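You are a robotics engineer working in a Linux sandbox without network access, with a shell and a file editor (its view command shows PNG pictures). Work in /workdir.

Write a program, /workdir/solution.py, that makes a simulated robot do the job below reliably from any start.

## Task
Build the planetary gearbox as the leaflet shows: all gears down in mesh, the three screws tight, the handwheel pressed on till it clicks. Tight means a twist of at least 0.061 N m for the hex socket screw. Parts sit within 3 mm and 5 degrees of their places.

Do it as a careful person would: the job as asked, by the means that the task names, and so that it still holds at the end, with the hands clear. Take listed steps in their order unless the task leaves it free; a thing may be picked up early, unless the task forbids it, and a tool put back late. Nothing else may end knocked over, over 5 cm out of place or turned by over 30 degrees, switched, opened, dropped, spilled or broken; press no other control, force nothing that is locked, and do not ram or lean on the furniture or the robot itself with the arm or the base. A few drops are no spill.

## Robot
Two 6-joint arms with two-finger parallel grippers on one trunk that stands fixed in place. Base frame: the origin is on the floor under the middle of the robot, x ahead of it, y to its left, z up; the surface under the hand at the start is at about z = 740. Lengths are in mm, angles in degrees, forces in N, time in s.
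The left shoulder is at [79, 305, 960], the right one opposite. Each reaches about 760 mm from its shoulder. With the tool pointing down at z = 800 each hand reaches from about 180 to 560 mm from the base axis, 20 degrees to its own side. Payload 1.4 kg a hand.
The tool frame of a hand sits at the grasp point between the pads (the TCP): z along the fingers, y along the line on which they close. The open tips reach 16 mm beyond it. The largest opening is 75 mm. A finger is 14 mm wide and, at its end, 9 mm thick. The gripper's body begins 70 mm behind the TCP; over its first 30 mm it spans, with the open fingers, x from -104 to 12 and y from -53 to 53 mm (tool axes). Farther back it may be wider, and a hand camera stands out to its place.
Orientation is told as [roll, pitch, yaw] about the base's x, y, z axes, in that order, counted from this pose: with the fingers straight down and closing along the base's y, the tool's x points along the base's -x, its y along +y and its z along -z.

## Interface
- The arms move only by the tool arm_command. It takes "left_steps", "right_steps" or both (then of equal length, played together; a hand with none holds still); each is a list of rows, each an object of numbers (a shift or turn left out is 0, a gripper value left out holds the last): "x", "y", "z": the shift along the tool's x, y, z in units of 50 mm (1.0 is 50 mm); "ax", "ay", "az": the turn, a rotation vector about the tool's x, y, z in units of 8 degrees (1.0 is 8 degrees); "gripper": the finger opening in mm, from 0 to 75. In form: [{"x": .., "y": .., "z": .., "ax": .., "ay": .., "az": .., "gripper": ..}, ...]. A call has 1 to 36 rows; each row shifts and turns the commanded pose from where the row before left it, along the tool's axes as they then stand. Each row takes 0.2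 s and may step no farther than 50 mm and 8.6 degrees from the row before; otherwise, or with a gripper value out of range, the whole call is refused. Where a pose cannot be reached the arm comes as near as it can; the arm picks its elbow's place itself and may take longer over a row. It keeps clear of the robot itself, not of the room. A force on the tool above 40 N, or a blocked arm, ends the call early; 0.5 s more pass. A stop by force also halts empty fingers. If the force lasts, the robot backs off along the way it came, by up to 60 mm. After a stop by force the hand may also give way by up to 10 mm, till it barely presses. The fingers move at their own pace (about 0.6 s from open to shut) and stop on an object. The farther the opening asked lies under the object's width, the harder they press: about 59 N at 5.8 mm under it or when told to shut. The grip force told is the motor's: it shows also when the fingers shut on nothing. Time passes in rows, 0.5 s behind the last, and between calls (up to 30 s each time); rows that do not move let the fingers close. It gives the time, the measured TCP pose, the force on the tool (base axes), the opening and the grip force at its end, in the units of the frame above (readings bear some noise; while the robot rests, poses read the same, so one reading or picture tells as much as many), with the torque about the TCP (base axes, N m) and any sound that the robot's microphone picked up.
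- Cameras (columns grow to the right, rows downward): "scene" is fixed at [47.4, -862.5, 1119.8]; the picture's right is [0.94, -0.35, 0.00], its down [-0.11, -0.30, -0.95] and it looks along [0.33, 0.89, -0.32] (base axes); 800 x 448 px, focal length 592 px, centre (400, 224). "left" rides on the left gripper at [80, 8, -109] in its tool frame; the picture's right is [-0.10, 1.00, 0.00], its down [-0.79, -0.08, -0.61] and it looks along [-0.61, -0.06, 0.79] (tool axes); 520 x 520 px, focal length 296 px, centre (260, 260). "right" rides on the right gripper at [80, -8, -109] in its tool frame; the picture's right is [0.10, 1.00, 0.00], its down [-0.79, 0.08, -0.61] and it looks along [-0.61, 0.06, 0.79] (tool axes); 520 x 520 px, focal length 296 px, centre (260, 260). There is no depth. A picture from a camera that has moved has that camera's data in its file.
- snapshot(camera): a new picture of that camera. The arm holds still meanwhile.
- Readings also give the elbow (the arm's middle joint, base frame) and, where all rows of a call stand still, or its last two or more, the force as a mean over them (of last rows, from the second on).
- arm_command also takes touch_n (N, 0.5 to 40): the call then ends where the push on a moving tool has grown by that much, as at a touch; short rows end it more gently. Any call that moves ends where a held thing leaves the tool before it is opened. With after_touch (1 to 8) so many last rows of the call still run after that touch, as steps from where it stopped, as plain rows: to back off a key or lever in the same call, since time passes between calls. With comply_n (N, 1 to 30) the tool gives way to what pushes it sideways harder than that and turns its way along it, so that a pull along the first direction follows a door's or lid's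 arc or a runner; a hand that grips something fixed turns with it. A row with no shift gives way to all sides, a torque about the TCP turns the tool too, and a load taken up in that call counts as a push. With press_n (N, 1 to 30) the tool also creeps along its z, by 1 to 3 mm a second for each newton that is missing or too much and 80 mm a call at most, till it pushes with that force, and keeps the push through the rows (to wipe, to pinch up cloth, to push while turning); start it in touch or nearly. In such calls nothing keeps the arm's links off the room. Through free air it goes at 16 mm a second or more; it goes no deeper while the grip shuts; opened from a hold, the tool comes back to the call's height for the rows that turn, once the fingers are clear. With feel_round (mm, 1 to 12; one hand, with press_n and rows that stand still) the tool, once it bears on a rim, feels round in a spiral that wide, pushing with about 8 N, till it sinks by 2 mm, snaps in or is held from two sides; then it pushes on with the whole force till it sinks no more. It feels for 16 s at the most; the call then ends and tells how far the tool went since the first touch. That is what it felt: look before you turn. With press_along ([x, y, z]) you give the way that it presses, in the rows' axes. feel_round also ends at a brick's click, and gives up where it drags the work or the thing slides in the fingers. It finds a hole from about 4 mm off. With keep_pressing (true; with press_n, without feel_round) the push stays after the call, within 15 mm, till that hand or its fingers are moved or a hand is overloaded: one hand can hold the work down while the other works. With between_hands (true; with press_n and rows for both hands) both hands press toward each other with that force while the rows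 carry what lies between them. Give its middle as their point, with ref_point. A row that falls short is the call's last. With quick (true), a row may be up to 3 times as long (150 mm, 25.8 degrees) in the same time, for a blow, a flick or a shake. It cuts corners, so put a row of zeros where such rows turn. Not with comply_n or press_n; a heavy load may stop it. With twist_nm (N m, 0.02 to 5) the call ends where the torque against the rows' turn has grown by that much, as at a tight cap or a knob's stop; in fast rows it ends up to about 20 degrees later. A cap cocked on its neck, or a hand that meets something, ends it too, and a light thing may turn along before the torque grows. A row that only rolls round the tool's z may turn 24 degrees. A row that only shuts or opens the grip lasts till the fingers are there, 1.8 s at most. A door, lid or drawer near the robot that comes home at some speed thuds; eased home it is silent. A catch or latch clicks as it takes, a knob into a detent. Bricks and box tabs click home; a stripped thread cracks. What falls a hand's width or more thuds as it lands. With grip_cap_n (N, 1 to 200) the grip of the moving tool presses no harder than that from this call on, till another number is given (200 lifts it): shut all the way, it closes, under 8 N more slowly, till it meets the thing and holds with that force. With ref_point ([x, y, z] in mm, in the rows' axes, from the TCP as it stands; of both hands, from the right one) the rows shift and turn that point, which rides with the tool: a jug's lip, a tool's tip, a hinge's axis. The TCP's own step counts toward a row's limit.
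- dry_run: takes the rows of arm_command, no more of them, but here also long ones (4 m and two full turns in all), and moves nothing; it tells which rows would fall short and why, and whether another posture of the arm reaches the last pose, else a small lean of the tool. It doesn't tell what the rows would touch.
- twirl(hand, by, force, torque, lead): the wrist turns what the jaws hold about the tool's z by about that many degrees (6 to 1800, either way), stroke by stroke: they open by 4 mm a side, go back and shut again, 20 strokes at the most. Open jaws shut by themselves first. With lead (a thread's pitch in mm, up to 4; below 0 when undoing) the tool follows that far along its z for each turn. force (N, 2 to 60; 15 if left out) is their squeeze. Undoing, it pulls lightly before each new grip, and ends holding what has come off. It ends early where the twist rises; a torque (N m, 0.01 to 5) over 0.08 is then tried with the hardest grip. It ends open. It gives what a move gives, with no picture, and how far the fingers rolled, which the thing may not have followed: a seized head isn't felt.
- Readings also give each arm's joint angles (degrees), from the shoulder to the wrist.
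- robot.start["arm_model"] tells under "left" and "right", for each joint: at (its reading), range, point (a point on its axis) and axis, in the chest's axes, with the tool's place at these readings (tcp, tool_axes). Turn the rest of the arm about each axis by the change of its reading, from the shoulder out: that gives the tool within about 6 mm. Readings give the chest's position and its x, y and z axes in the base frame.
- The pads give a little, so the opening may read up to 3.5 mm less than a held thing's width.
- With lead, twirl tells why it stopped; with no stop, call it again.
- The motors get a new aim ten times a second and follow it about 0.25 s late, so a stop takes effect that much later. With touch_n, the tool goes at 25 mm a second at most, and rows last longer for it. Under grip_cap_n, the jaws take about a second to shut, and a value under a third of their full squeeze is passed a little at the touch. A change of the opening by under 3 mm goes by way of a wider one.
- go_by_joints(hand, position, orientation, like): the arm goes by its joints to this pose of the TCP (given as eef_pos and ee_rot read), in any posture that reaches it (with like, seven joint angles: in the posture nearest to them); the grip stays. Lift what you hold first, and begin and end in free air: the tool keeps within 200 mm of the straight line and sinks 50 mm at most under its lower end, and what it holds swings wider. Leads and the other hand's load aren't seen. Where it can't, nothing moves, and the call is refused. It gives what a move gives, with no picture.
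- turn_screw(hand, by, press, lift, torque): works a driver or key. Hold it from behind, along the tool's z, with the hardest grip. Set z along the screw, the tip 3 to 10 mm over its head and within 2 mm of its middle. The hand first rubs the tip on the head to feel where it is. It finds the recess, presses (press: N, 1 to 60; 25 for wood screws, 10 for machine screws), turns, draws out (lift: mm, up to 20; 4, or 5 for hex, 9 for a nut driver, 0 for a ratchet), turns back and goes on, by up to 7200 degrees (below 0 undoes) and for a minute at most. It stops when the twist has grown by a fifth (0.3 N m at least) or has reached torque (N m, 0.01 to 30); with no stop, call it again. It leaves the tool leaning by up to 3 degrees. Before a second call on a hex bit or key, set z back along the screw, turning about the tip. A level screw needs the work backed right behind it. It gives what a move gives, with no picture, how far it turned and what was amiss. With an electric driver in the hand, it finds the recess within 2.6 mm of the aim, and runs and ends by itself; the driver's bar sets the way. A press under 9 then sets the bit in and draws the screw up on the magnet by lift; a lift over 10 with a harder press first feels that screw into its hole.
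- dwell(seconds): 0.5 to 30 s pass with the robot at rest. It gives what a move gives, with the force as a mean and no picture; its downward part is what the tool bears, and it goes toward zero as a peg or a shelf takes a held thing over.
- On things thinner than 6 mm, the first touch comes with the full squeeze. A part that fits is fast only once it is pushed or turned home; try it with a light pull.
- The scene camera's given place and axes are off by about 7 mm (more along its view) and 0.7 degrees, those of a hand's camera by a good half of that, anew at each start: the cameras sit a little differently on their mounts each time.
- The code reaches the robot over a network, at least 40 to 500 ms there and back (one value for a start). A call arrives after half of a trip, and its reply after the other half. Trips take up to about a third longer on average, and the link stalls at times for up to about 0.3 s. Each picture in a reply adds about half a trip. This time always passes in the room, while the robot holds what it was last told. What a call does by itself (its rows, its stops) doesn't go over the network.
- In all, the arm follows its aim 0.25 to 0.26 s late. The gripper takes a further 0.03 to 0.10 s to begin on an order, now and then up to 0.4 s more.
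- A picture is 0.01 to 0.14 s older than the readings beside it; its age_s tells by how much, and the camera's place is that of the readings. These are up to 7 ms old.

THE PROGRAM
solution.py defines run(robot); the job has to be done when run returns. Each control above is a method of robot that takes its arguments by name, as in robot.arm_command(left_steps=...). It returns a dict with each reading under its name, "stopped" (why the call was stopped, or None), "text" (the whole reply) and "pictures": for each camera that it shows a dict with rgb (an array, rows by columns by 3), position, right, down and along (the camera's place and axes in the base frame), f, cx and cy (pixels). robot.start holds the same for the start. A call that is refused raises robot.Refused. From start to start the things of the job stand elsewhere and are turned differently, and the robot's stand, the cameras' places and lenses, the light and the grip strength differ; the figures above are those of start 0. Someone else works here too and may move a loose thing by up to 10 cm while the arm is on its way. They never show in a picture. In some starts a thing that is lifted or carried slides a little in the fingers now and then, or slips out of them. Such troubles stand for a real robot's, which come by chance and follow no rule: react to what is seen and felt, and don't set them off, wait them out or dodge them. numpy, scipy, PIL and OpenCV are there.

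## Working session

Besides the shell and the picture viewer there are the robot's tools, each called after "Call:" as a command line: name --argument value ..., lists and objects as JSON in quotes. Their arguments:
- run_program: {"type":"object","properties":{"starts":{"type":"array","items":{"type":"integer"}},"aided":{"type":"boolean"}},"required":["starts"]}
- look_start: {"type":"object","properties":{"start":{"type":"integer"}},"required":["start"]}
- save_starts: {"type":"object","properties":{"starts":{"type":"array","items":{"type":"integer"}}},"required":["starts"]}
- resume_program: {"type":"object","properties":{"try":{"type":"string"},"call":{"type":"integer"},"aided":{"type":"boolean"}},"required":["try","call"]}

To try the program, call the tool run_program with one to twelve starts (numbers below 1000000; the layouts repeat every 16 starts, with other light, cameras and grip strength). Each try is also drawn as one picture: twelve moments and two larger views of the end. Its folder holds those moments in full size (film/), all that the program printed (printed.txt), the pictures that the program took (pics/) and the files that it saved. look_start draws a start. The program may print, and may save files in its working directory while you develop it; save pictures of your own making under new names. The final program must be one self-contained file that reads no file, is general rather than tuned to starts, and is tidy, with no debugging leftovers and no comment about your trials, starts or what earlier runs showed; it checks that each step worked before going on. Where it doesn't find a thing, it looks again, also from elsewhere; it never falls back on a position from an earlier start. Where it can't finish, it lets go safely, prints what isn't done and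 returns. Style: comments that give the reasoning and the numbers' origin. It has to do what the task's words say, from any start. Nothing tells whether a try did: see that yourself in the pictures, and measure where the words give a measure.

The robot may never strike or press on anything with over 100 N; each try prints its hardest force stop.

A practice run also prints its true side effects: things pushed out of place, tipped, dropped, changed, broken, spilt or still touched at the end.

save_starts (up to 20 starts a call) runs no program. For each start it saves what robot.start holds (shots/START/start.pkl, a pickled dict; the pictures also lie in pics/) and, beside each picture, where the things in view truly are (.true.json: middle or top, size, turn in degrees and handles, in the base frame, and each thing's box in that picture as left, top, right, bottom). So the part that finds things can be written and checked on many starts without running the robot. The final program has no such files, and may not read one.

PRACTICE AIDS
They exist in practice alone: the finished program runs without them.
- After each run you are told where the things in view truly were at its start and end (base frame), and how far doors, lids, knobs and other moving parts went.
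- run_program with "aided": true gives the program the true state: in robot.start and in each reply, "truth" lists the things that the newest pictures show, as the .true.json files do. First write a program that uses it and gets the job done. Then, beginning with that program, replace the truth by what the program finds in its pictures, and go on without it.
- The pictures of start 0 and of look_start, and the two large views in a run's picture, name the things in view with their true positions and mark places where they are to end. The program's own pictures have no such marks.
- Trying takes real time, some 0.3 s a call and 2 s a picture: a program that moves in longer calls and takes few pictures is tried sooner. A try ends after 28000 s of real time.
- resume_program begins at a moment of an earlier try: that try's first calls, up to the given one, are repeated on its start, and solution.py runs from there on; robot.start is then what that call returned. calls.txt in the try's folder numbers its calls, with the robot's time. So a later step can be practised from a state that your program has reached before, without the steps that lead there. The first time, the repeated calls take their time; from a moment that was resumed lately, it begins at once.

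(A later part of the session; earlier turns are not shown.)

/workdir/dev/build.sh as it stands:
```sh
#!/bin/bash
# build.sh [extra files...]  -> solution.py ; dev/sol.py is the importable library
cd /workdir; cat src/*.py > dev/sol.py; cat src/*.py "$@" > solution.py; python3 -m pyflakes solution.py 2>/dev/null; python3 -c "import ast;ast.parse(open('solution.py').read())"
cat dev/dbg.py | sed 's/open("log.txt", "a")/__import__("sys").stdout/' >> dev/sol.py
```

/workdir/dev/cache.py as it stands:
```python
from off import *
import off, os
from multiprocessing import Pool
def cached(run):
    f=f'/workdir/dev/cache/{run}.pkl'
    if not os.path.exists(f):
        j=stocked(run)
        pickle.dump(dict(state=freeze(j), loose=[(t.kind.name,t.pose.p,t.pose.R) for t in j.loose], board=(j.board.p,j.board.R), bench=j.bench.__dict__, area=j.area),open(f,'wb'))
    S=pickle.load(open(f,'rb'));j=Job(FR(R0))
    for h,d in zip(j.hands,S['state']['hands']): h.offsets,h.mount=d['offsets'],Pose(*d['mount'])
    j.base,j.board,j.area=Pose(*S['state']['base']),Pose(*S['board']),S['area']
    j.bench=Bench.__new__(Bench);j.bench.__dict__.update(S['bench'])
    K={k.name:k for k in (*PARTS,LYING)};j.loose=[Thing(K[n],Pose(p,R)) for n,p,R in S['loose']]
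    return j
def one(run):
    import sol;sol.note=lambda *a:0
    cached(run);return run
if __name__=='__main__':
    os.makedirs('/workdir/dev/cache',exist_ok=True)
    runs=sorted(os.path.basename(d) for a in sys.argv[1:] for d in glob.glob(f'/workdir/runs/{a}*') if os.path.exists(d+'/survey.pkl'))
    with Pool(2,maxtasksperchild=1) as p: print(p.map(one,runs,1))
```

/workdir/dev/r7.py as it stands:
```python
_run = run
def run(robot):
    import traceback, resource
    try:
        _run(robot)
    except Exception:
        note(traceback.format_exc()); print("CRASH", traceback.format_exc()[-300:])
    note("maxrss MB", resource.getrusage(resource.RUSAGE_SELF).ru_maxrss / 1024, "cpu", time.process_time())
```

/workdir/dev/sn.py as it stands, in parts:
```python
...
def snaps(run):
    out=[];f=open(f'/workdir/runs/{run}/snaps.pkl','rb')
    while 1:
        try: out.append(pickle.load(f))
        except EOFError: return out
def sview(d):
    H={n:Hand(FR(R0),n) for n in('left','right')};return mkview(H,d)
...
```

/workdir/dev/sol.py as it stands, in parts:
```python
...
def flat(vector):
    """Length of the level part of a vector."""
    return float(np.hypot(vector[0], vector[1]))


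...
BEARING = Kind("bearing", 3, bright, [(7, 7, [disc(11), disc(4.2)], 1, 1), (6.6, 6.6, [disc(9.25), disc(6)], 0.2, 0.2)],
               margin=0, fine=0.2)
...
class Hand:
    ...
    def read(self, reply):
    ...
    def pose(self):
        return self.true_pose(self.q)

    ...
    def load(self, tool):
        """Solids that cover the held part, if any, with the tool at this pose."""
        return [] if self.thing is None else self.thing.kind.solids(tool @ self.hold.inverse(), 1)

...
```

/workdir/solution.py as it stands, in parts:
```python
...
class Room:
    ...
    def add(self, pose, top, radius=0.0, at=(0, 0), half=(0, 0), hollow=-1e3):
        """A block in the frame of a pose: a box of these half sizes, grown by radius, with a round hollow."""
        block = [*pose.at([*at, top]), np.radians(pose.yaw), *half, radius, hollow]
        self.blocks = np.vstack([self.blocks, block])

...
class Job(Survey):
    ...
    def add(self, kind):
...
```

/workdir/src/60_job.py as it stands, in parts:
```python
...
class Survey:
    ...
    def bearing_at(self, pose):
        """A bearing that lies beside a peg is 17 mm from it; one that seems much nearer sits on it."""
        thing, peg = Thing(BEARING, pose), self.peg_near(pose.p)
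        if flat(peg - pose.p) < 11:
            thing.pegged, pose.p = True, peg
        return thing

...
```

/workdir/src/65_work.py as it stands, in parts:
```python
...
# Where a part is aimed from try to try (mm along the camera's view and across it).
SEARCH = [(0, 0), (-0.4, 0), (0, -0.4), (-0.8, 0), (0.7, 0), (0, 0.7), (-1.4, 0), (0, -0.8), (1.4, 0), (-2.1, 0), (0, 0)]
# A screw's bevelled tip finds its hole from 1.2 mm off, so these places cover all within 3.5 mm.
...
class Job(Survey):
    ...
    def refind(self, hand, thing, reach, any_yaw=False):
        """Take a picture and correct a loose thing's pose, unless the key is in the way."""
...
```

View /workdir/view/a.png

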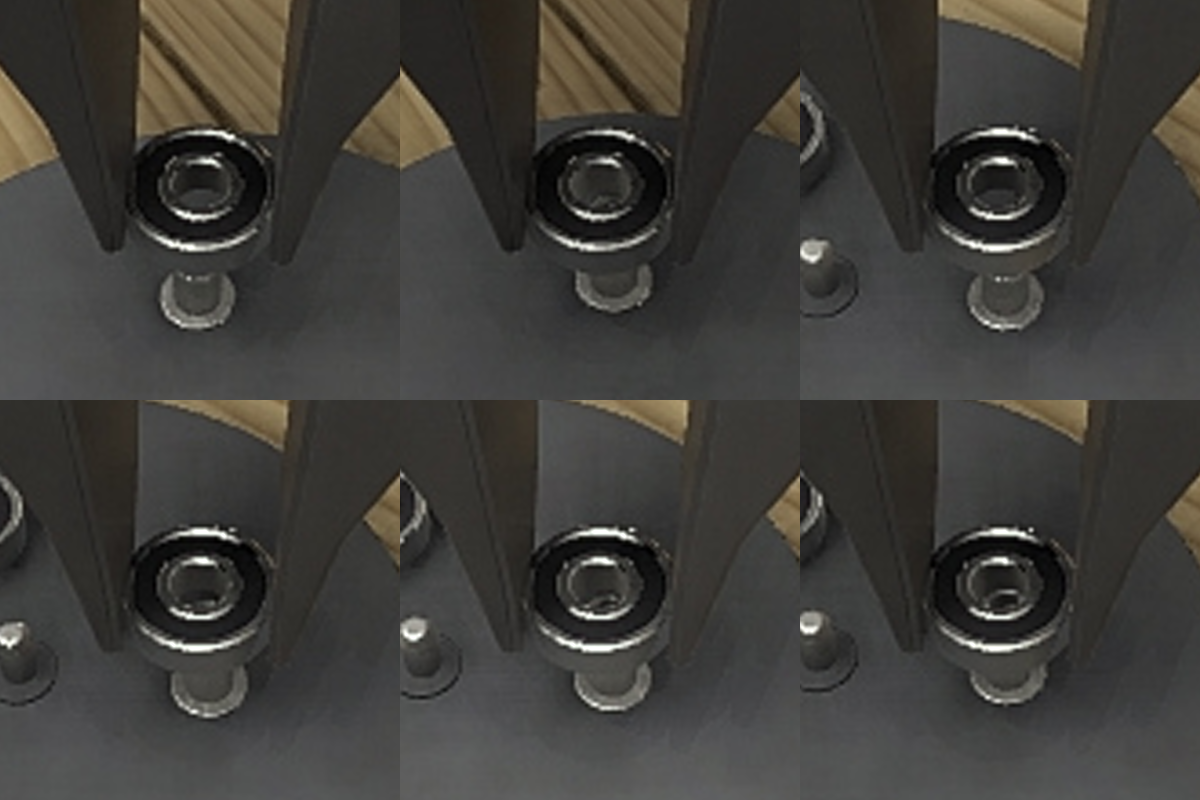

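```bash
cd /workdir && python3 - <<'E'
p='src/65_work.py';s=open(p).read()
s=s.replace("SEARCH = [(0, 0), (-0.4, 0), (0, -0.4), (-0.8, 0), (0.7, 0), (0, 0.7), (-1.4, 0), (0, -0.8), (1.4, 0), (-2.1, 0), (0, 0)]",
"SEARCH = [(0, 0), (-0.4, 0), (0, -0.6), (-0.8, 0), (0.7, 0), (0, 0.7), (0, -1.4), (-1.4, 0), (0, 1.4), (1.4, 0), (-2.1, 0), (0, 0)]")
open(p,'w').write(s)
p='dev/cache.py';s=open(p).read()
s=s.replace("    return j\ndef one","    j.loose=[j.bearing_at(t.pose) if t.kind is BEARING else t for t in j.loose]\n    return j\ndef one")
open(p,'w').write(s)
E
dev/build.sh dev/dbg.py dev/r7.py; cd dev; time python3 t83.py 169 147 144 168 162 171; cat mock.py | head -60
```

```text
144 L0 16s bea:r0(0.0,0.0) bea:r0(0.0,0.4) bea:r-7(5.3,2.2) sun:r0(0.0,1.6) pla:r-7(0.0,3.4) pla:l0(0.0,0.3) pla:l0(0.4,0.3) rin:l7(0.0,1.2) kee:l7(0.2,0.4) scr:r0(0.0,0.0) scr:l0(0.0,0.4) scr:r-7(0.0,0.4) T:r0/182 T:l0/168 T:r7/70 han:r0(0.0,0.5)
162 L2 16s bea:r0(0.1,0.0) bea:r0(0.4,0.1) bea:r0(5.3,0.1) sun:r0(0.0,1.6) pla*:l14(0.0) pla:r0(0.0,0.1) pla*:l0(0.0) pla:r0(0.0,0.3) pla*:l7(0.0) pla:r0(0.0,0.0) rin:r7(0.0,1.1) kee*:r35(0.0) kee:r0(0.0,0.5) scr:r0(0.2,0.0) scr:r0(0.4,0.0) scr*:r35(0.2) scr:r0(0.0,0.0) T:r7/217 T:r0/203 T:r7/217 han:r0(0.0,0.6)
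147 L3 13s bea:r0(0.4,0.0) bea:r0(0.1,0.2) bea:r0(0.6,0.4) sun:l0(0.3,1.6) pla:l0(0.1,0.0) pla:l0(0.0,0.2) pla:l-7(2.4,0.0) rin:l7(0.0,1.1) kee:l0(0.3,0.5) scr:l0(0.0,0.0) scr:l0(0.0,0.0) scr*:l21(0.5) scr:l0(0.0,0.1) T:l0/189 T:l0/154 T:l7/217 han:l0(0.0,0.5)
168 L8 16s bea:r0(0.0,0.0) bea:r-7(0.2,1.9) bea:r-14(0.7,0.9) sun:r0(0.0,2.1) pla:r-7(0.6,3.3) pla*:l7(0.0) pla:r-14(0.0,4.9) pla*:l-7(0.1) pla:r-7(0.0,0.1) rin:r7(0.5,3.2) kee:r-7(0.4,0.5) scr:r0(0.0,0.0) scr:r0(0.0,0.1) scr:r0(0.1,0.5) T:r0/203 T:r-7/63 T:r-7/42 han:r-14(2.7,0.2)
169 L9 16s bea:r0(0.1,0.0) bea:r0(0.0,0.2) bea:r0(2.7,0.2) sun:r0(0.0,1.6) pla*:l14(0.0) pla:r0(0.1,0.2) pla*:l0(0.0) pla:r0(0.1,0.4) pla*:l14(0.0) pla:r0(0.1,0.0) rin:r7(0.0,1.1) kee:r-7(1.3,0.8) scr:r0(0.0,0.0) scr:r-7(1.4,0.0) scr*:l35(0.0) scr:r0(0.0,0.0) T:r7/217 T:r7/217 T:r0/217 han*:r42(0.9) han:r0(0.0,0.5)
171 L11 22s bea:r0(0.4,0.0) bea:r0(0.0,0.1) bea:r0(4.3,0.2) sun:r7(0.2,1.8) pla:l0(0.4,0.2) pla:l0(0.0,0.2) pla:l7(0.0,0.6) rin:l7(0.0,1.1) kee*:l28(0.6) kee:l0(0.0,0.7) scr:l0(0.2,0.1) scr:r0(0.0,0.1) scr:r-14(4.0,0.4) T:l0/154 T:r0/154 T:l0/189 han*:r28(0.0) han:l0(0.0,0.5)
"""Smoke test: a robot that follows exactly, but cannot go below a floor; pictures are a fixed one."""
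from off import *
import sol, copy
class Mock:
    class Refused(Exception): pass
    def __init__(s):
        s.start=R0;s.r={k:v for k,v in R0.items() if k!='pictures'};s.r.update(stopped=None,text='');s.floor=0;s.width=0
        s.P={h:Pose(R0[h+'_eef_pos'],Rotation.from_euler('xyz',R0[h+'_ee_rot'],degrees=True).as_matrix()@DOWN) for h in('left','right')}
    def out(s,h):
        p=s.P[h];s.r=dict(s.r);s.r[h+'_eef_pos']=[*p.p[:2],max(p.p[2],s.floor)];s.r[h+'_ee_rot']=Rotation.from_matrix(p.R@DOWN).as_euler('xyz',degrees=True);return s.r
    def arm_command(s,left_steps=None,right_steps=None,**o):
        h='left' if left_steps else 'right'
        for r in left_steps or right_steps:
            s.P[h]=s.P[h]@Pose(50*np.array([r[k] for k in 'xyz']),turn([8*r[k] for k in('ax','ay','az')]))
            if 'gripper' in r: s.r[h+'_opening']=max(r['gripper'],s.width)
        return s.out(h)
    def go_by_joints(s,hand,position,orientation,like):
        s.P[hand]=Pose(position,Rotation.from_euler('xyz',orientation,degrees=True).as_matrix()@DOWN);return s.out(hand)
    def snapshot(s,camera):
        p=dict(R0['pictures'][camera]);c=Pose(s.r[camera+'_eef_pos'],s.P[camera].R)@camera_mount(1 if camera=='right' else -1)
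        p.update(position=c.p,right=c.R[:,0],down=c.R[:,1],along=c.R[:,2]);return dict(s.r,pictures={camera:p})
def setup():
    j0=stocked('030_start145');m=Mock();j=Job(m);j.base,j.board,j.bench,j.area,j.loose=j0.base,j0.board,j0.bench,j0.area,j0.loose
    j.see_base=lambda *a,**k:True
    return j,m
def grab(j,m,kind,lean=0,real=None):
    h=j.hands[0];t=next(t for t in j.loose if t.kind is (real or kind));t.kind=kind
    h.thing,h.hold,h.first_hold=t,holding(kind,GRIPS[kind].ways[0],lean),None;m.width=GRIPS[kind].width-1;h.set_grip(0);return h
if __name__=='__main__':
    import traceback
    exec(open('/workdir/dev/r7.py').read().split('_truth = ')[0],sol.__dict__);sol.truly=lambda *a:''
    j,m=setup()
    for kind,lean,floor,f in [(RING,0,0,j.insert),(RING,0,782,j.insert),(KEEPER,0,0,j.insert),(SCREW,0,0,j.insert_screw),(SCREW,0,801,j.insert_screw),(LYING,45,0,j.insert_lying)]:
        print('-----',kind.name,floor);m.floor=floor
        h=grab(j,m,kind,lean,SCREW if kind is LYING else None)
        try: print(f(h).p)
        except Trouble as t: print('trouble',t)
        j.let_go(h)
    j.empty_hands();j.withdraw()
real	0m55.312s
user	1m24.593s
sys	0m13.772s
```

```bash
cd /workdir/dev && cat > t90.py <<'E'
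from sn import *
from cache import cached
for run,idx in (('031_start168',(0,10,16)),('031_start167',(0,11)),('031_start172',(0,))):
    j=cached(run);D=snaps(run)
    for i in idx:
        v=sview(D[i]);th=min((t for t in j.loose if t.kind is BEARING),key=lambda t:flat(t.pose.p-D[i]['pose'][0]))
        v.hand.fingers=v,pickle.load(open(f'/workdir/dev/cache/{run}.pkl','rb'))['state']['hands'][0]['fingers'];v.hand.look=lambda:v;v.hand.q=v.q
        print(run,i,th.pose.p,th.pegged,D[i]['pose'][0]);j.refind(v.hand,th,15);print('  ->',th.pose.p,th.pegged,th.askew)
E
python3 t90.py | grep -v '#'; python3 mock.py 2>&1 | grep -E "^(-----|trouble|\[|Trace|.*Error)"; grep -n "note(\|snap(\|keep(\|where(\|truly(" ../src/*.py | grep -vE "^\S+\s+(note|snap|keep)\(" | cut -c1-200
```

```text
031_start168 0 [ 368.6  -253.79  752.  ] False [ 367.44 -254.92  752.  ]
 pegs 14.72 17.72 0.50 False
 leaning 0.90 0.57
 refind bearing [-1.2 -1.1 0.0] 0.00 0.90 1.00 False
  -> [ 367.44 -254.91  752.  ] False True
031_start168 10 [ 343.05 -320.55  752.  ] False [ 340.92 -321.3   752.  ]
 pegs 43.28 45.23 0.70 False
 refind bearing [-2.1 -0.8 0.0] 0.00 0.82 1.00 False
  -> [ 340.92 -321.3   752.  ] False False
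031_start168 16 [ 381.33 -339.37  758.  ] True [ 377.77 -338.51  758.  ]
 pegs 3.49 2.99 0.71 True
 refind bearing [-3.5 0.9 0.0] 0.00 0.78 1.00 False
  -> [ 377.82 -338.46  758.  ] True False
031_start167 0 [ 438.52 -111.3   752.  ] False [ 438.06 -113.43  752.  ]
 pegs 45.17 48.11 0.54 False
 refind bearing [-0.5 -2.1 0.0] 0.00 0.84 1.00 False
  -> [ 438.05 -113.44  752.  ] False False
031_start167 11 [ 478.24 -142.13  758.  ] True [ 478.33 -140.82  758.  ]
 pegs 2.21 1.31 0.49 True
 refind bearing [0.0 1.4 0.0] 0.00 0.80 1.00 False
  -> [ 478.24 -140.75  758.  ] True False
031_start172 0 [518.15 -90.49 752.  ] False [517.3  -91.12 752.  ]
 pegs 14.21 17.65 0.70 False
 leaning 0.97 0.67
 refind bearing [-0.8 -0.6 0.0] 0.00 0.97 1.00 False
  -> [517.3  -91.12 752.  ] False True
----- ring gear 0
[ 0.  0. 10.]
----- ring gear 782
trouble the ring gear has tilted in the fingers
----- keeper 0
[ 0.   0.  26.5]
----- screw 0
[-15.   -25.98  28.5 ]
----- screw 801
trouble the screw did not go down
----- lying screw 0
[-15.    25.98  28.5 ]
../src/20_view.py:40:    return pixels + normals * offset[:, None], np.where(outside, 0, b)
../src/20_view.py:233:            grown = 1 + np.where(np.arange(len(squares)) < len(squares) - 4, squares, 0)
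../src/20_view.py:234:            return np.array([np.where(grown > 1, np.log(grown), squares), 1 / grown, (grown > 1) * -1 / grown ** 2])
../src/20_view.py:248:    signs = np.where(inside, 1.0, -1.0).astype(np.float32) * view.free
../src/50_room.py:84:        gaps = np.where(top > np.reshape(floor, (-1, 1)) + 0.5, gaps, np.inf)
../src/50_room.py:131:        front = np.where(standing & sheets.any(1), ticks[front] + self.MIDDLE.p[0], 1200.0)
../src/60_job.py:167:        [note("stock", thing.kind.name, thing.pose.p, thing.pose.weight, thing.pose.yaw) for thing in self.loose]
```

```bash
cd /workdir && cat > dev/strip.py <<'E'
"""src/*.py without the development calls -> argv[1]; reports unused names and long lines."""
import ast,glob,sys,re
text=''.join(open(f).read() for f in sorted(glob.glob('/workdir/src/*.py')))
def dev(v):
    if isinstance(v,ast.IfExp): return dev(v.body)
    if isinstance(v,ast.ListComp): return dev(v.elt)
    return isinstance(v,ast.Call) and isinstance(v.func,ast.Name) and v.func.id in('note','snap','keep')
drop={l for n in ast.walk(ast.parse(text)) if isinstance(n,ast.Expr) and dev(n.value) for l in range(n.lineno,n.end_lineno+1)}
out=''.join(l for i,l in enumerate(text.splitlines(True),1) if i not in drop)
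tree=ast.parse(out);open(sys.argv[1],'w').write(out)
used={n.id for n in ast.walk(tree) if isinstance(n,ast.Name) and isinstance(n.ctx,ast.Load)}|{n.attr for n in ast.walk(tree) if isinstance(n,ast.Attribute) and isinstance(n.ctx,ast.Load)}
defined=set(dir(__builtins__))
for n in ast.walk(tree):
    if isinstance(n,(ast.FunctionDef,ast.ClassDef)):
        defined.add(n.name)
        if n.name not in used and not n.name.startswith('__') and n.name!='run': print('unused def',n.name)
    if isinstance(n,ast.alias):
        defined.add(n.asname or n.name)
        if (n.asname or n.name) not in used: print('unused import',n.name)
    if isinstance(n,ast.arg): defined.add(n.arg)
    if isinstance(n,ast.ExceptHandler): defined.add(n.name)
    if isinstance(n,ast.Name) and isinstance(n.ctx,ast.Store):
        defined.add(n.id)
        if n.id not in used and n.id!='_': print('unused name',n.id,n.lineno)
    if isinstance(n,ast.Attribute) and isinstance(n.ctx,ast.Store) and n.attr not in used: print('unused attr',n.attr,n.lineno)
    if isinstance(n,ast.FunctionDef):
        L={m.id for m in ast.walk(n) if isinstance(m,ast.Name) and isinstance(m.ctx,ast.Load)}
        S={m.id for m in ast.walk(n) if isinstance(m,ast.Name) and isinstance(m.ctx,ast.Store)}|{a.arg for a in n.args.args}
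        if S-L-{'_','self'}: print('unused in',n.name,S-L-{'_','self'})
print('undefined',{n.id for n in ast.walk(tree) if isinstance(n,ast.Name)}-defined)
L=out.splitlines();print(len(L),'lines; over 120:',sum(len(l)>120 for l in L),'over 130:',sum(len(l)>130 for l in L))
E
python3 dev/strip.py /tmp/final.py; dev/build.sh dev/dbg.py dev/r7.py; cp solution.py dev/solution_035.py; cp -r src src_035
```

```text
unused def slant
unused in white {'g'}
undefined set()
2313 lines; over 120: 21 over 130: 4
```

Call:
run_program --starts '[176,177,178,180,182,184,185,187,188,189,190,201]'

```text
start 176: the program ran to its end; ended at 2677 s after 1593 calls; force stops 0; side effects: none; picture: runs/035_start176/film.png
truly, at the start (base frame, mm): gearbox base middle [278.0, -87.0, 754.0], turned -42.0 degrees; ball bearing middle [435.0, -194.0, 761.0], turned -90.0 degrees; planet gear middle [556.0, 236.0, 747.0], turned 148.0 degrees; ball bearing middle [412.0, -239.0, 755.0], turned -126.0 degrees; planet gear middle [356.0, 292.0, 747.0], turned -170.0 degrees; ball bearing middle [410.0, -290.0, 755.0], turned -114.0 degrees; planet gear middle [422.0, -78.0, 747.0], turned 123.0 degrees; ring gear middle [319.0, 171.0, 747.0], turned -108.0 degrees; three-armed keeper middle [482.0, 54.0, 744.0], turned -51.0 degrees; hex socket screw middle [454.0, -136.0, 747.0], turned 66.0 degrees; hex socket screw middle [467.0, 129.0, 747.0], turned -154.0 degrees; hex socket screw middle [326.0, -407.0, 747.0], turned 27.0 degrees; handwheel middle [310.0, -266.0, 748.0], turned 153.0 degrees; tee handle hex key middle [420.0, -341.0, 813.0], turned 0.0 degrees; model plinth middle [371.0, 462.0, 749.0], turned -90.0 degrees; belly rib middle [399.0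, 711.0, 785.0], turned -90.0 degrees
truly, at the end (base frame, mm): gearbox base middle [264.0, -85.0, 754.0], turned -44.0 degrees; planet gear middle [285.0, -63.0, 758.0], turned -83.0 degrees; planet gear middle [273.0, -113.0, 758.0], turned 116.0 degrees; planet gear middle [235.0, -77.0, 758.0], turned 55.0 degrees; sun gear middle [264.0, -85.0, 770.0], turned 137.0 degrees; ring gear middle [264.0, -84.0, 757.0], turned 174.0 degrees; three-armed keeper middle [273.0, -76.0, 770.0], turned -45.0 degrees; hex socket screw middle [285.0, -63.0, 772.0], turned 68.0 degrees; hex socket screw middle [273.0, -113.0, 772.0], turned -179.0 degrees; hex socket screw middle [235.0, -77.0, 772.0], turned 83.0 degrees; handwheel middle [264.0, -85.0, 787.0], turned 127.0 degrees; tee handle hex key middle [420.0, -341.0, 813.0], turned 0.0 degrees; model plinth middle [371.0, 462.0, 749.0], turned -90.0 degrees; belly rib middle [399.0, 711.0, 785.0], turned -90.0 degrees; plywood dinosaur leaflet middle [645.0, 590.0, 873.0], turned -90.0 degrees
The gearbox is built.

start 177: the program ran to its end; ended at 1614 s after 947 calls; force stops 0; side effects: none; picture: runs/035_start177/film.png
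truly, at the start (base frame, mm): gearbox base middle [408.0, -127.0, 754.0], turned -94.0 degrees; ball bearing middle [485.0, -244.0, 761.0], turned -90.0 degrees; planet gear middle [379.0, 258.0, 747.0], turned -116.0 degrees; ball bearing middle [457.0, -285.0, 755.0], turned -86.0 degrees; planet gear middle [575.0, 200.0, 747.0], turned -175.0 degrees; ball bearing middle [470.0, -350.0, 755.0], turned -88.0 degrees; planet gear middle [534.0, 137.0, 747.0], turned 127.0 degrees; sun gear middle [543.0, -255.0, 759.0], turned -139.0 degrees; ring gear middle [350.0, 53.0, 747.0], turned 61.0 degrees; three-armed keeper middle [502.0, 5.0, 744.0], turned -180.0 degrees; hex socket screw middle [530.0, -140.0, 747.0], turned -85.0 degrees; hex socket screw middle [461.0, -450.0, 747.0], turned -52.0 degrees; hex socket screw middle [379.0, -247.0, 747.0], turned -123.0 degrees; handwheel middle [327.0, -299.0, 748.0], turned 128.0 degrees; tee handle hex key middle [470.0, -391.0, 813.0], turned 0.0 degrees; planetary gearbox leaflet middle [711.0, -130.0, 873.0], turned -92.0 degrees
truly, at the end (base frame, mm): gearbox base middle [400.0, -133.0, 754.0], turned -94.0 degrees; planet gear middle [430.0, -136.0, 758.0], turned 167.0 degrees; planet gear middle [387.0, -107.0, 758.0], turned 150.0 degrees; planet gear middle [383.0, -158.0, 758.0], turned 88.0 degrees; sun gear middle [400.0, -133.0, 770.0], turned -129.0 degrees; ring gear middle [399.0, -134.0, 757.0], turned 87.0 degrees; three-armed keeper middle [395.0, -123.0, 770.0], turned 25.0 degrees; hex socket screw middle [430.0, -135.0, 772.0], turned 173.0 degrees; hex socket screw middle [384.0, -158.0, 772.0], turned -24.0 degrees; hex socket screw middle [387.0, -106.0, 772.0], turned 151.0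 degrees; handwheel middle [400.0, -133.0, 787.0], turned -173.0 degrees; tee handle hex key middle [470.0, -391.0, 813.0], turned 0.0 degrees; model plinth middle [421.0, 412.0, 749.0], turned -90.0 degrees
The gearbox is built.

start 178: the program ran to its end; ended at 1736 s after 964 calls; force stops 0; side effects: none; picture: runs/035_start178/film.png
truly, at the start (base frame, mm): gearbox base middle [445.0, -137.0, 754.0], turned -90.0 degrees; ball bearing middle [492.0, -281.0, 755.0], turned -89.0 degrees; planet gear middle [486.0, 143.0, 747.0], turned 76.0 degrees; ball bearing middle [534.0, -263.0, 755.0], turned -90.0 degrees; planet gear middle [537.0, 231.0, 747.0], turned 169.0 degrees; ball bearing middle [519.0, -346.0, 755.0], turned -84.0 degrees; planet gear middle [512.0, 58.0, 747.0], turned -173.0 degrees; sun gear middle [340.0, -68.0, 759.0], turned 164.0 degrees; ring gear middle [390.0, 73.0, 747.0], turned -90.0 degrees; three-armed keeper middle [586.0, -40.0, 744.0], turned 161.0 degrees; hex socket screw middle [666.0, -362.0, 747.0], turned -141.0 degrees; hex socket screw middle [424.0, -409.0, 747.0], turned 122.0 degrees; hex socket screw middle [538.0, -165.0, 747.0], turned 9.0 degrees; handwheel middle [405.0, -303.0, 748.0], turned -158.0 degrees; model plinth middle [471.0, 412.0, 749.0], turned -90.0 degrees; tee handle hex key middle [520.0, -391.0, 813.0], turned 0.0 degrees
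truly, at the end (base frame, mm): gearbox base middle [440.0, -141.0, 754.0], turned -91.0 degrees; planet gear middle [425.0, -115.0, 758.0], turned 107.0 degrees; planet gear middle [470.0, -142.0, 758.0], turned 85.0 degrees; planet gear middle [424.0, -167.0, 758.0], turned 24.0 degrees; sun gear middle [440.0, -141.0, 770.0], turned 154.0 degrees; ring gear middle [439.0, -141.0, 757.0], turned -115.0 degrees; three-armed keeper middle [434.0, -151.0, 770.0], turned 149.0 degrees; hex socket screw middle [425.0, -167.0, 772.0], turned -131.0 degrees; hex socket screw middle [426.0, -115.0, 772.0], turned -145.0 degrees; hex socket screw middle [470.0, -141.0, 772.0], turned -79.0 degrees; handwheel middle [440.0, -141.0, 787.0], turned -103.0 degrees; tee handle hex key middle [520.0, -391.0, 813.0], turned 0.0 degrees; model plinth middle [471.0, 412.0, 749.0], turned -90.0 degrees; shoulder rib middle [387.0, 659.0, 776.0], turned -90.0 degrees; belly rib middle [499.0, 661.0, 785.0], turned -90.0 degrees; hind leg piece middle [555.0, 667.0, 790.0], turned -90.0 degrees
The gearbox is built.

start 180: the program ran to its end; ended at 1737 s after 928 calls; force stops 0; side effects: none; picture: runs/035_start180/film.png
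truly, at the start (base frame, mm): gearbox base middle [302.0, -154.0, 754.0], turned 23.0 degrees; ball bearing middle [435.0, -244.0, 761.0], turned -90.0 degrees; planet gear middle [261.0, 249.0, 747.0], turned 37.0 degrees; ball bearing middle [418.0, -291.0, 755.0], turned -85.0 degrees; planet gear middle [504.0, 79.0, 747.0], turned -77.0 degrees; ball bearing middle [413.0, -334.0, 755.0], turned -86.0 degrees; planet gear middle [550.0, 215.0, 747.0], turned -35.0 degrees; sun gear middle [298.0, -375.0, 759.0], turned 34.0 degrees; ring gear middle [298.0, 99.0, 747.0], turned 31.0 degrees; three-armed keeper middle [476.0, -40.0, 744.0], turned -23.0 degrees; hex socket screw middle [340.0, -352.0, 747.0], turned -125.0 degrees; hex socket screw middle [443.0, -65.0, 747.0], turned -123.0 degrees; hex socket screw middle [511.0, -242.0, 747.0], turned 107.0 degrees; handwheel middle [456.0, -165.0, 748.0], turned 6.0 degrees; tee handle hex key middle [420.0, -391.0, 813.0], turned 0.0 degrees; planetary gearbox leaflet middle [680.0, -58.0, 873.0], turned -90.0 degrees
truly, at the end (base frame, mm): gearbox base middle [293.0, -155.0, 754.0], turned 21.0 degrees; ball bearing middle [323.0, -160.0, 754.0], turned -77.0 degrees; planet gear middle [282.0, -128.0, 758.0], turned 58.0 degrees; ball bearing middle [283.0, -128.0, 754.0], turned -32.0 degrees; planet gear middle [274.0, -179.0, 758.0], turned -144.0 degrees; ball bearing middle [275.0, -179.0, 754.0], turned 148.0 degrees; planet gear middle [322.0, -160.0, 758.0], turned -46.0 degrees; sun gear middle [293.0, -155.0, 770.0], turned 149.0 degrees; ring gear middle [292.0, -156.0, 757.0], turned -4.0 degrees; three-armed keeper middle [289.0, -145.0, 770.0], turned 21.0 degrees; hex socket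 screw middle [323.0, -160.0, 772.0], turned 140.0 degrees; hex socket screw middle [283.0, -127.0, 772.0], turned -146.0 degrees; hex socket screw middle [275.0, -179.0, 772.0], turned 23.0 degrees; handwheel middle [293.0, -155.0, 787.0], turned 39.0 degrees; tee handle hex key middle [420.0, -391.0, 813.0], turned 0.0 degrees; model plinth middle [371.0, 412.0, 749.0], turned -90.0 degrees
The gearbox is built.

start 182: the program ran to its end; ended at 2855 s after 1369 calls; force stops 0; side effects: none; picture: runs/035_start182/film.png
truly, at the start (base frame, mm): gearbox base middle [269.0, -142.0, 754.0], turned 117.0 degrees; ball bearing middle [418.0, -203.0, 755.0], turned -91.0 degrees; planet gear middle [376.0, 229.0, 747.0], turned -86.0 degrees; ball bearing middle [396.0, -297.0, 755.0], turned -99.0 degrees; planet gear middle [402.0, -102.0, 747.0], turned 127.0 degrees; ball bearing middle [406.0, -245.0, 755.0], turned -98.0 degrees; planet gear middle [536.0, 209.0, 747.0], turned -173.0 degrees; sun gear middle [532.0, -136.0, 759.0], turned -129.0 degrees; ring gear middle [289.0, 75.0, 747.0], turned -83.0 degrees; three-armed keeper middle [481.0, 13.0, 744.0], turned -36.0 degrees; hex socket screw middle [538.0, -246.0, 747.0], turned 174.0 degrees; hex socket screw middle [388.0, 4.0, 747.0], turned -91.0 degrees; hex socket screw middle [426.0, 24.0, 743.0], turned -173.0 degrees; handwheel middle [328.0, -379.0, 748.0], turned 88.0 degrees; model plinth middle [371.0, 462.0, 749.0], turned -90.0 degrees; tee handle hex key middle [420.0, -341.0, 813.0], turned 0.0 degrees
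truly, at the end (base frame, mm): gearbox base middle [270.0, -142.0, 754.0], turned 117.0 degrees; planet gear middle [295.0, -159.0, 758.0], turned -122.0 degrees; planet gear middle [243.0, -156.0, 758.0], turned 137.0 degrees; planet gear middle [271.0, -112.0, 758.0], turned 118.0 degrees; sun gear middle [270.0, -142.0, 770.0], turned 175.0 degrees; ring gear middle [270.0, -143.0, 757.0], turned -108.0 degrees; three-armed keeper middle [260.0, -147.0, 770.0], turned 116.0 degrees; hex socket screw middle [254.0, -166.0, 772.0], turned 74.0 degrees; hex socket screw middle [295.0, -159.0, 772.0], turned -128.0 degrees; handwheel middle [328.0, -379.0, 748.0], turned 88.0 degrees; tee handle hex key middle [420.0, -341.0, 813.0], turned 0.0 degrees; model plinth middle [371.0, 462.0, 749.0], turned -90.0 degrees; shoulder rib middle [287.0, 709.0, 776.0], turned -90.0 degrees; plywood dinosaur leaflet middle [645.0, 590.0, 873.0], turned -90.0 degrees
A step failed: the base is not where it was.
A step failed: the base is not where it was.
A step failed: the base is not where it was.
A step failed: the base is not where it was.
A step failed: a screw is not in its hole.
A step failed: the lying screw is not where it was.
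A step failed: the lying screw is not where it was.
A step failed: the lying screw is not where it was.
A step failed: a screw was not found.
A step failed: a screw was not found.
Giving up: one step failed six times.
Not done: 1 x screw to put in, 1 x handwheel to put in

start 184: the program ran to its end; ended at 2503 s after 1637 calls; force stops 0; side effects: none; picture: runs/035_start184/film.png
truly, at the start (base frame, mm): gearbox base middle [245.0, -238.0, 754.0], turned -95.0 degrees; ball bearing middle [370.0, -251.0, 758.0], turned -85.0 degrees; planet gear middle [308.0, 164.0, 747.0], turned -65.0 degrees; ball bearing middle [346.0, -318.0, 755.0], turned -78.0 degrees; planet gear middle [272.0, 252.0, 747.0], turned 10.0 degrees; ball bearing middle [385.0, -336.0, 761.0], turned -90.0 degrees; planet gear middle [475.0, 100.0, 747.0], turned 141.0 degrees; sun gear middle [433.0, -317.0, 759.0], turned -42.0 degrees; ring gear middle [256.0, 20.0, 747.0], turned -77.0 degrees; three-armed keeper middle [443.0, -18.0, 744.0], turned -24.0 degrees; hex socket screw middle [467.0, -214.0, 747.0], turned 50.0 degrees; hex socket screw middle [311.0, -81.0, 747.0], turned -19.0 degrees; hex socket screw middle [450.0, -166.0, 747.0], turned -168.0 degrees; tee handle hex key middle [370.0, -391.0, 813.0], turned 0.0 degrees; planetary gearbox leaflet middle [626.0, -64.0, 873.0], turned -91.0 degrees
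truly, at the end (base frame, mm): gearbox base middle [229.0, -221.0, 754.0], turned -90.0 degrees; planet gear middle [214.0, -247.0, 758.0], turned 31.0 degrees; planet gear middle [259.0, -221.0, 758.0], turned -110.0 degrees; planet gear middle [214.0, -196.0, 758.0], turned 12.0 degrees; sun gear middle [229.0, -221.0, 770.0], turned -31.0 degrees; ring gear middle [229.0, -222.0, 757.0], turned -75.0 degrees; three-armed keeper middle [223.0, -211.0, 770.0], turned 30.0 degrees; hex socket screw middle [214.0, -247.0, 775.0], turned -37.0 degrees; hex socket screw middle [259.0, -221.0, 772.0], turned -52.0 degrees; hex socket screw middle [214.0, -195.0, 772.0], turned 172.0 degrees; handwheel middle [202.0, -366.0, 748.0], turned -29.0 degrees; tee handle hex key middle [370.0, -391.0, 813.0], turned 0.0 degrees; model plinth middle [321.0, 412.0, 749.0], turned -90.0 degrees; belly rib middle [349.0, 661.0, 785.0], turned -90.0 degrees; hind leg piece middle [405.0, 667.0, 790.0], turned -90.0 degrees; plywood dinosaur leaflet middle [595.0, 540.0, 873.0], turned -90.0 degrees
A step failed: the bearing is not where it was.
A step failed: the base is not where it was.
A step failed: the base is not where it was.
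A step failed: the base is not where it was.
A step failed: the base is not where it was.
A step failed: the base is not where it was.
A step failed: the base is not where it was.
Giving up: one step failed six times.
Not done: 1 x handwheel to put in, 1 x screw to tighten

start 185: the program ran to its end; ended at 1742 s after 957 calls; force stops 0; side effects: none; picture: runs/035_start185/film.png
truly, at the start (base frame, mm): gearbox base middle [436.0, -134.0, 754.0], turned 178.0 degrees; ball bearing middle [535.0, -244.0, 761.0], turned -90.0 degrees; planet gear middle [561.0, 264.0, 747.0], turned -13.0 degrees; ball bearing middle [516.0, -293.0, 755.0], turned -74.0 degrees; planet gear middle [543.0, 133.0, 747.0], turned 17.0 degrees; ball bearing middle [500.0, -336.0, 755.0], turned -103.0 degrees; planet gear middle [434.0, 167.0, 747.0], turned 53.0 degrees; sun gear middle [387.0, -312.0, 759.0], turned 12.0 degrees; ring gear middle [447.0, 21.0, 747.0], turned 83.0 degrees; three-armed keeper middle [604.0, -146.0, 744.0], turned -83.0 degrees; hex socket screw middle [536.0, -5.0, 747.0], turned 78.0 degrees; hex socket screw middle [591.0, 26.0, 747.0], turned -95.0 degrees; hex socket screw middle [422.0, -247.0, 747.0], turned 164.0 degrees; handwheel middle [693.0, -379.0, 748.0], turned 155.0 degrees; model plinth middle [471.0, 412.0, 749.0], turned -90.0 degrees; tee handle hex key middle [520.0, -391.0, 813.0], turned 0.0 degrees
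truly, at the end (base frame, mm): gearbox base middle [437.0, -133.0, 754.0], turned 178.0 degrees; ball bearing middle [464.0, -120.0, 754.0], turned -21.0 degrees; planet gear middle [464.0, -119.0, 758.0], turned -21.0 degrees; planet gear middle [412.0, -118.0, 758.0], turned 18.0 degrees; planet gear middle [436.0, -163.0, 758.0], turned 18.0 degrees; sun gear middle [437.0, -133.0, 770.0], turned 27.0 degrees; ring gear middle [437.0, -134.0, 757.0], turned 36.0 degrees; three-armed keeper middle [437.0, -145.0, 770.0], turned 178.0 degrees; hex socket screw middle [412.0, -117.0, 772.0], turned -53.0 degrees; hex socket screw middle [436.0, -163.0, 772.0], turned 157.0 degrees; handwheel middle [437.0, -133.0, 787.0], turned 151.0 degrees; tee handle hex key middle [520.0, -391.0, 813.0], turned 0.0 degrees; model plinth middle [471.0, 412.0, 749.0], turned -90.0 degrees; shoulder rib middle [387.0, 659.0, 776.0], turned -90.0 degrees; belly rib middle [499.0, 661.0, 785.0], turned -90.0 degrees; small tail bone middle [387.0, 733.0, 767.0], turned -90.0 degrees
The gearbox is built.

start 187: the program ran to its end; ended at 1791 s after 1038 calls; force stops 0; side effects: none; picture: runs/035_start187/film.png
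truly, at the start (base frame, mm): gearbox base middle [411.0, 16.0, 754.0], turned -90.0 degrees; ball bearing middle [495.0, -143.0, 755.0], turned -91.0 degrees; planet gear middle [384.0, 309.0, 747.0], turned 170.0 degrees; ball bearing middle [538.0, -111.0, 755.0], turned -93.0 degrees; planet gear middle [492.0, 357.0, 747.0], turned 61.0 degrees; ball bearing middle [505.0, -198.0, 755.0], turned -63.0 degrees; planet gear middle [555.0, 213.0, 747.0], turned -65.0 degrees; sun gear middle [433.0, -115.0, 759.0], turned 61.0 degrees; ring gear middle [403.0, 170.0, 747.0], turned 100.0 degrees; three-armed keeper middle [597.0, 78.0, 744.0], turned -87.0 degrees; hex socket screw middle [345.0, -221.0, 747.0], turned 154.0 degrees; hex socket screw middle [593.0, -216.0, 747.0], turned 32.0 degrees; hex socket screw middle [505.0, 108.0, 747.0], turned 48.0 degrees; handwheel middle [608.0, -85.0, 748.0], turned -18.0 degrees; tee handle hex key middle [520.0, -241.0, 813.0], turned 0.0 degrees; model plinth middle [471.0, 562.0, 749.0], turned -90.0 degrees
truly, at the end (base frame, mm): gearbox base middle [408.0, 13.0, 754.0], turned -89.0 degrees; planet gear middle [393.0, 38.0, 758.0], turned 89.0 degrees; planet gear middle [438.0, 14.0, 758.0], turned 71.0 degrees; planet gear middle [394.0, -13.0, 758.0], turned 108.0 degrees; sun gear middle [408.0, 13.0, 770.0], turned 94.0 degrees; ring gear middle [408.0, 14.0, 757.0], turned 90.0 degrees; three-armed keeper middle [420.0, 14.0, 770.0], turned -89.0 degrees; hex socket screw middle [393.0, 39.0, 776.0], turned 165.0 degrees; hex socket screw middle [438.0, 13.0, 776.0], turned -140.0 degrees; handwheel middle [608.0, -85.0, 748.0], turned -18.0 degrees; tee handle hex key middle [520.0, -241.0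, 813.0], turned 0.0 degrees; model plinth middle [471.0, 562.0, 749.0], turned -90.0 degrees
A step failed: the bearing is not where it was.
A step failed: the base is not where it was.
A step failed: the base is not where it was.
A step failed: the base is not where it was.
A step failed: the base is not where it was.
A step failed: the base is not where it was.
A step failed: the base is not where it was.
Giving up: one step failed six times.
Not done: 1 x handwheel to put in, 2 x screw to tighten

start 188: the program ran to its end; ended at 600 s after 353 calls; force stops 0; side effects: none; picture: runs/035_start188/film.png
truly, at the start (base frame, mm): gearbox base middle [431.0, 49.0, 754.0], turned -88.0 degrees; ball bearing middle [521.0, -92.0, 759.0], turned -86.0 degrees; planet gear middle [580.0, 238.0, 747.0], turned -21.0 degrees; ball bearing middle [518.0, -144.0, 755.0], turned -84.0 degrees; planet gear middle [545.0, 327.0, 747.0], turned 138.0 degrees; ball bearing middle [515.0, -197.0, 755.0], turned -90.0 degrees; planet gear middle [593.0, -2.0, 747.0], turned 107.0 degrees; sun gear middle [453.0, 185.0, 759.0], turned 65.0 degrees; ring gear middle [425.0, 328.0, 747.0], turned -155.0 degrees; three-armed keeper middle [567.0, 115.0, 744.0], turned -30.0 degrees; hex socket screw middle [440.0, -148.0, 747.0], turned 146.0 degrees; hex socket screw middle [536.0, 4.0, 747.0], turned -32.0 degrees; hex socket screw middle [451.0, -186.0, 747.0], turned -147.0 degrees; handwheel middle [359.0, -124.0, 748.0], turned -49.0 degrees; tee handle hex key middle [520.0, -241.0, 813.0], turned 0.0 degrees; planetary gearbox leaflet middle [744.0, 76.0, 873.0], turned -89.0 degrees
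truly, at the end (base frame, mm): gearbox base middle [431.0, 48.0, 754.0], turned -89.0 degrees; ball bearing middle [521.0, -92.0, 759.0], turned -86.0 degrees; planet gear middle [580.0, 238.0, 747.0], turned -21.0 degrees; ball bearing middle [416.0, 22.0, 754.0], turned -43.0 degrees; planet gear middle [545.0, 327.0, 747.0], turned 138.0 degrees; ball bearing middle [499.0, -102.0, 755.0], turned -77.0 degrees; planet gear middle [593.0, -2.0, 747.0], turned 107.0 degrees; sun gear middle [453.0, 185.0, 759.0], turned 65.0 degrees; ring gear middle [425.0, 328.0, 747.0], turned -155.0 degrees; three-armed keeper middle [567.0, 115.0, 744.0], turned -30.0 degrees; hex socket screw middle [440.0, -148.0, 747.0], turned 146.0 degrees; hex socket screw middle [536.0, 4.0, 747.0], turned -32.0 degrees; hex socket screw middle [451.0, -186.0, 747.0], turned -147.0 degrees; handwheel middle [359.0, -124.0, 748.0], turned -49.0 degrees; tee handle hex key middle [520.0, -241.0, 813.0], turned 0.0 degrees; model plinth middle [471.0, 562.0, 749.0], turned -90.0 degrees
A step failed: the bearing is not in the fingers.
A step failed: a bearing was not found.
A step failed: a bearing was not found.
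A step failed: a bearing was not found.
A step failed: a bearing was not found.
A step failed: a bearing was not found.
Giving up: one step failed six times.
Not done: 2 x bearing to put in, 1 x sun gear to put in, 3 x planet to put in, 1 x ring gear to put in, 1 x keeper to put in, 3 x screw to put in, 1 x handwheel to put in

start 189: the program ran to its end; ended at 2217 s after 1167 calls; force stops 0; side effects: none; picture: runs/035_start189/film.png
truly, at the start (base frame, mm): gearbox base middle [384.0, -102.0, 754.0], turned -85.0 degrees; ball bearing middle [485.0, -194.0, 761.0], turned -90.0 degrees; planet gear middle [331.0, 252.0, 747.0], turned 119.0 degrees; ball bearing middle [464.0, -241.0, 755.0], turned -86.0 degrees; planet gear middle [399.0, 260.0, 747.0], turned -12.0 degrees; ball bearing middle [470.0, -301.0, 755.0], turned -81.0 degrees; planet gear middle [480.0, 190.0, 747.0], turned -170.0 degrees; sun gear middle [390.0, -227.0, 759.0], turned -127.0 degrees; ring gear middle [347.0, 137.0, 747.0], turned 80.0 degrees; three-armed keeper middle [516.0, 41.0, 744.0], turned -31.0 degrees; hex socket screw middle [507.0, -57.0, 747.0], turned -137.0 degrees; hex socket screw middle [508.0, -94.0, 747.0], turned -114.0 degrees; hex socket screw middle [343.0, -9.0, 747.0], turned -2.0 degrees; handwheel middle [302.0, -298.0, 748.0], turned 176.0 degrees; tee handle hex key middle [470.0, -341.0, 813.0], turned 0.0 degrees; planetary gearbox leaflet middle [739.0, -110.0, 873.0], turned -95.0 degrees
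truly, at the end (base frame, mm): gearbox base middle [379.0, -104.0, 754.0], turned -85.0 degrees; planet gear middle [362.0, -80.0, 758.0], turned 57.0 degrees; planet gear middle [409.0, -102.0, 758.0], turned -85.0 degrees; planet gear middle [366.0, -132.0, 758.0], turned 115.0 degrees; sun gear middle [379.0, -104.0, 770.0], turned -88.0 degrees; ring gear middle [378.0, -105.0, 757.0], turned 80.0 degrees; three-armed keeper middle [391.0, -103.0, 770.0], turned -86.0 degrees; hex socket screw middle [409.0, -102.0, 772.0], turned 132.0 degrees; hex socket screw middle [366.0, -131.0, 772.0], turned 91.0 degrees; hex socket screw middle [362.0, -80.0, 772.0], turned -39.0 degrees; handwheel middle [379.0, -104.0, 787.0], turned -101.0 degrees; tee handle hex key middle [470.0, -341.0, 813.0], turned 0.0 degrees; model plinth middle [421.0, 462.0, 749.0], turned -90.0 degrees
A step failed: the screw is not in the fingers.
A step failed: the screw did not go down.
The gearbox is built.

start 190: the program ran to its end; ended at 1603 s after 882 calls; force stops 0; side effects: none; picture: runs/035_start190/film.png
truly, at the start (base frame, mm): gearbox base middle [346.0, -159.0, 754.0], turned 9.0 degrees; ball bearing middle [485.0, -194.0, 761.0], turned -90.0 degrees; planet gear middle [331.0, -31.0, 747.0], turned -31.0 degrees; ball bearing middle [485.0, -240.0, 761.0], turned -90.0 degrees; planet gear middle [466.0, 31.0, 747.0], turned 108.0 degrees; ball bearing middle [446.0, -277.0, 755.0], turned -85.0 degrees; planet gear middle [311.0, 249.0, 747.0], turned -100.0 degrees; sun gear middle [532.0, -215.0, 759.0], turned -125.0 degrees; ring gear middle [345.0, 128.0, 747.0], turned 8.0 degrees; three-armed keeper middle [512.0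, -90.0, 744.0], turned -47.0 degrees; hex socket screw middle [406.0, -10.0, 747.0], turned 26.0 degrees; hex socket screw middle [560.0, -257.0, 747.0], turned -38.0 degrees; hex socket screw middle [524.0, -287.0, 747.0], turned -12.0 degrees; handwheel middle [319.0, -288.0, 748.0], turned -129.0 degrees; tee handle hex key middle [470.0, -341.0, 813.0], turned 0.0 degrees; planetary gearbox leaflet middle [737.0, -93.0, 873.0], turned -80.0 degrees
truly, at the end (base frame, mm): gearbox base middle [341.0, -162.0, 754.0], turned 8.0 degrees; planet gear middle [317.0, -180.0, 758.0], turned -54.0 degrees; planet gear middle [336.0, -133.0, 758.0], turned 29.0 degrees; planet gear middle [368.0, -174.0, 758.0], turned 165.0 degrees; sun gear middle [340.0, -162.0, 770.0], turned -81.0 degrees; ring gear middle [339.0, -163.0, 757.0], turned -23.0 degrees; three-armed keeper middle [339.0, -150.0, 770.0], turned 8.0 degrees; hex socket screw middle [337.0, -132.0, 772.0], turned -14.0 degrees; hex socket screw middle [317.0, -180.0, 772.0], turned -172.0 degrees; hex socket screw middle [368.0, -173.0, 772.0], turned -16.0 degrees; handwheel middle [340.0, -162.0, 787.0], turned -85.0 degrees; tee handle hex key middle [470.0, -341.0, 813.0], turned 0.0 degrees; model plinth middle [421.0, 462.0, 749.0], turned -90.0 degrees; shoulder rib middle [337.0, 709.0, 776.0], turned -90.0 degrees; belly rib middle [449.0, 711.0, 785.0], turned -90.0 degrees
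The gearbox is built.

start 201: the program ran to its end; ended at 1862 s after 986 calls; force stops 0; side effects: none; picture: runs/035_start201/film.png
truly, at the start (base frame, mm): gearbox base middle [436.0, -134.0, 754.0], turned 178.0 degrees; ball bearing middle [535.0, -244.0, 761.0], turned -90.0 degrees; planet gear middle [561.0, 264.0, 747.0], turned -13.0 degrees; ball bearing middle [516.0, -293.0, 755.0], turned -74.0 degrees; planet gear middle [543.0, 133.0, 747.0], turned 17.0 degrees; ball bearing middle [500.0, -336.0, 755.0], turned -103.0 degrees; planet gear middle [434.0, 167.0, 747.0], turned 53.0 degrees; sun gear middle [387.0, -312.0, 759.0], turned 12.0 degrees; ring gear middle [447.0, 21.0, 747.0], turned 83.0 degrees; three-armed keeper middle [604.0, -146.0, 744.0], turned -83.0 degrees; hex socket screw middle [536.0, -5.0, 747.0], turned 78.0 degrees; hex socket screw middle [591.0, 26.0, 747.0], turned -95.0 degrees; hex socket screw middle [422.0, -247.0, 747.0], turned 164.0 degrees; handwheel middle [693.0, -379.0, 748.0], turned 155.0 degrees; tee handle hex key middle [520.0, -391.0, 813.0], turned 0.0 degrees; model plinth middle [471.0, 412.0, 749.0], turned -90.0 degrees
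truly, at the end (base frame, mm): gearbox base middle [437.0, -132.0, 754.0], turned 176.0 degrees; ball bearing middle [464.0, -119.0, 754.0], turned -21.0 degrees; planet gear middle [463.0, -118.0, 758.0], turned -18.0 degrees; planet gear middle [412.0, -115.0, 758.0], turned 21.0 degrees; planet gear middle [435.0, -162.0, 758.0], turned 21.0 degrees; sun gear middle [436.0, -132.0, 770.0], turned 19.0 degrees; ring gear middle [436.0, -132.0, 757.0], turned 36.0 degrees; three-armed keeper middle [436.0, -144.0, 770.0], turned 176.0 degrees; hex socket screw middle [412.0, -115.0, 772.0], turned -53.0 degrees; hex socket screw middle [435.0, -162.0, 772.0], turned 154.0 degrees; handwheel middle [436.0, -132.0, 787.0], turned 159.0 degrees; tee handle hex key middle [520.0, -391.0, 813.0], turned 0.0 degrees
The gearbox is built.
```

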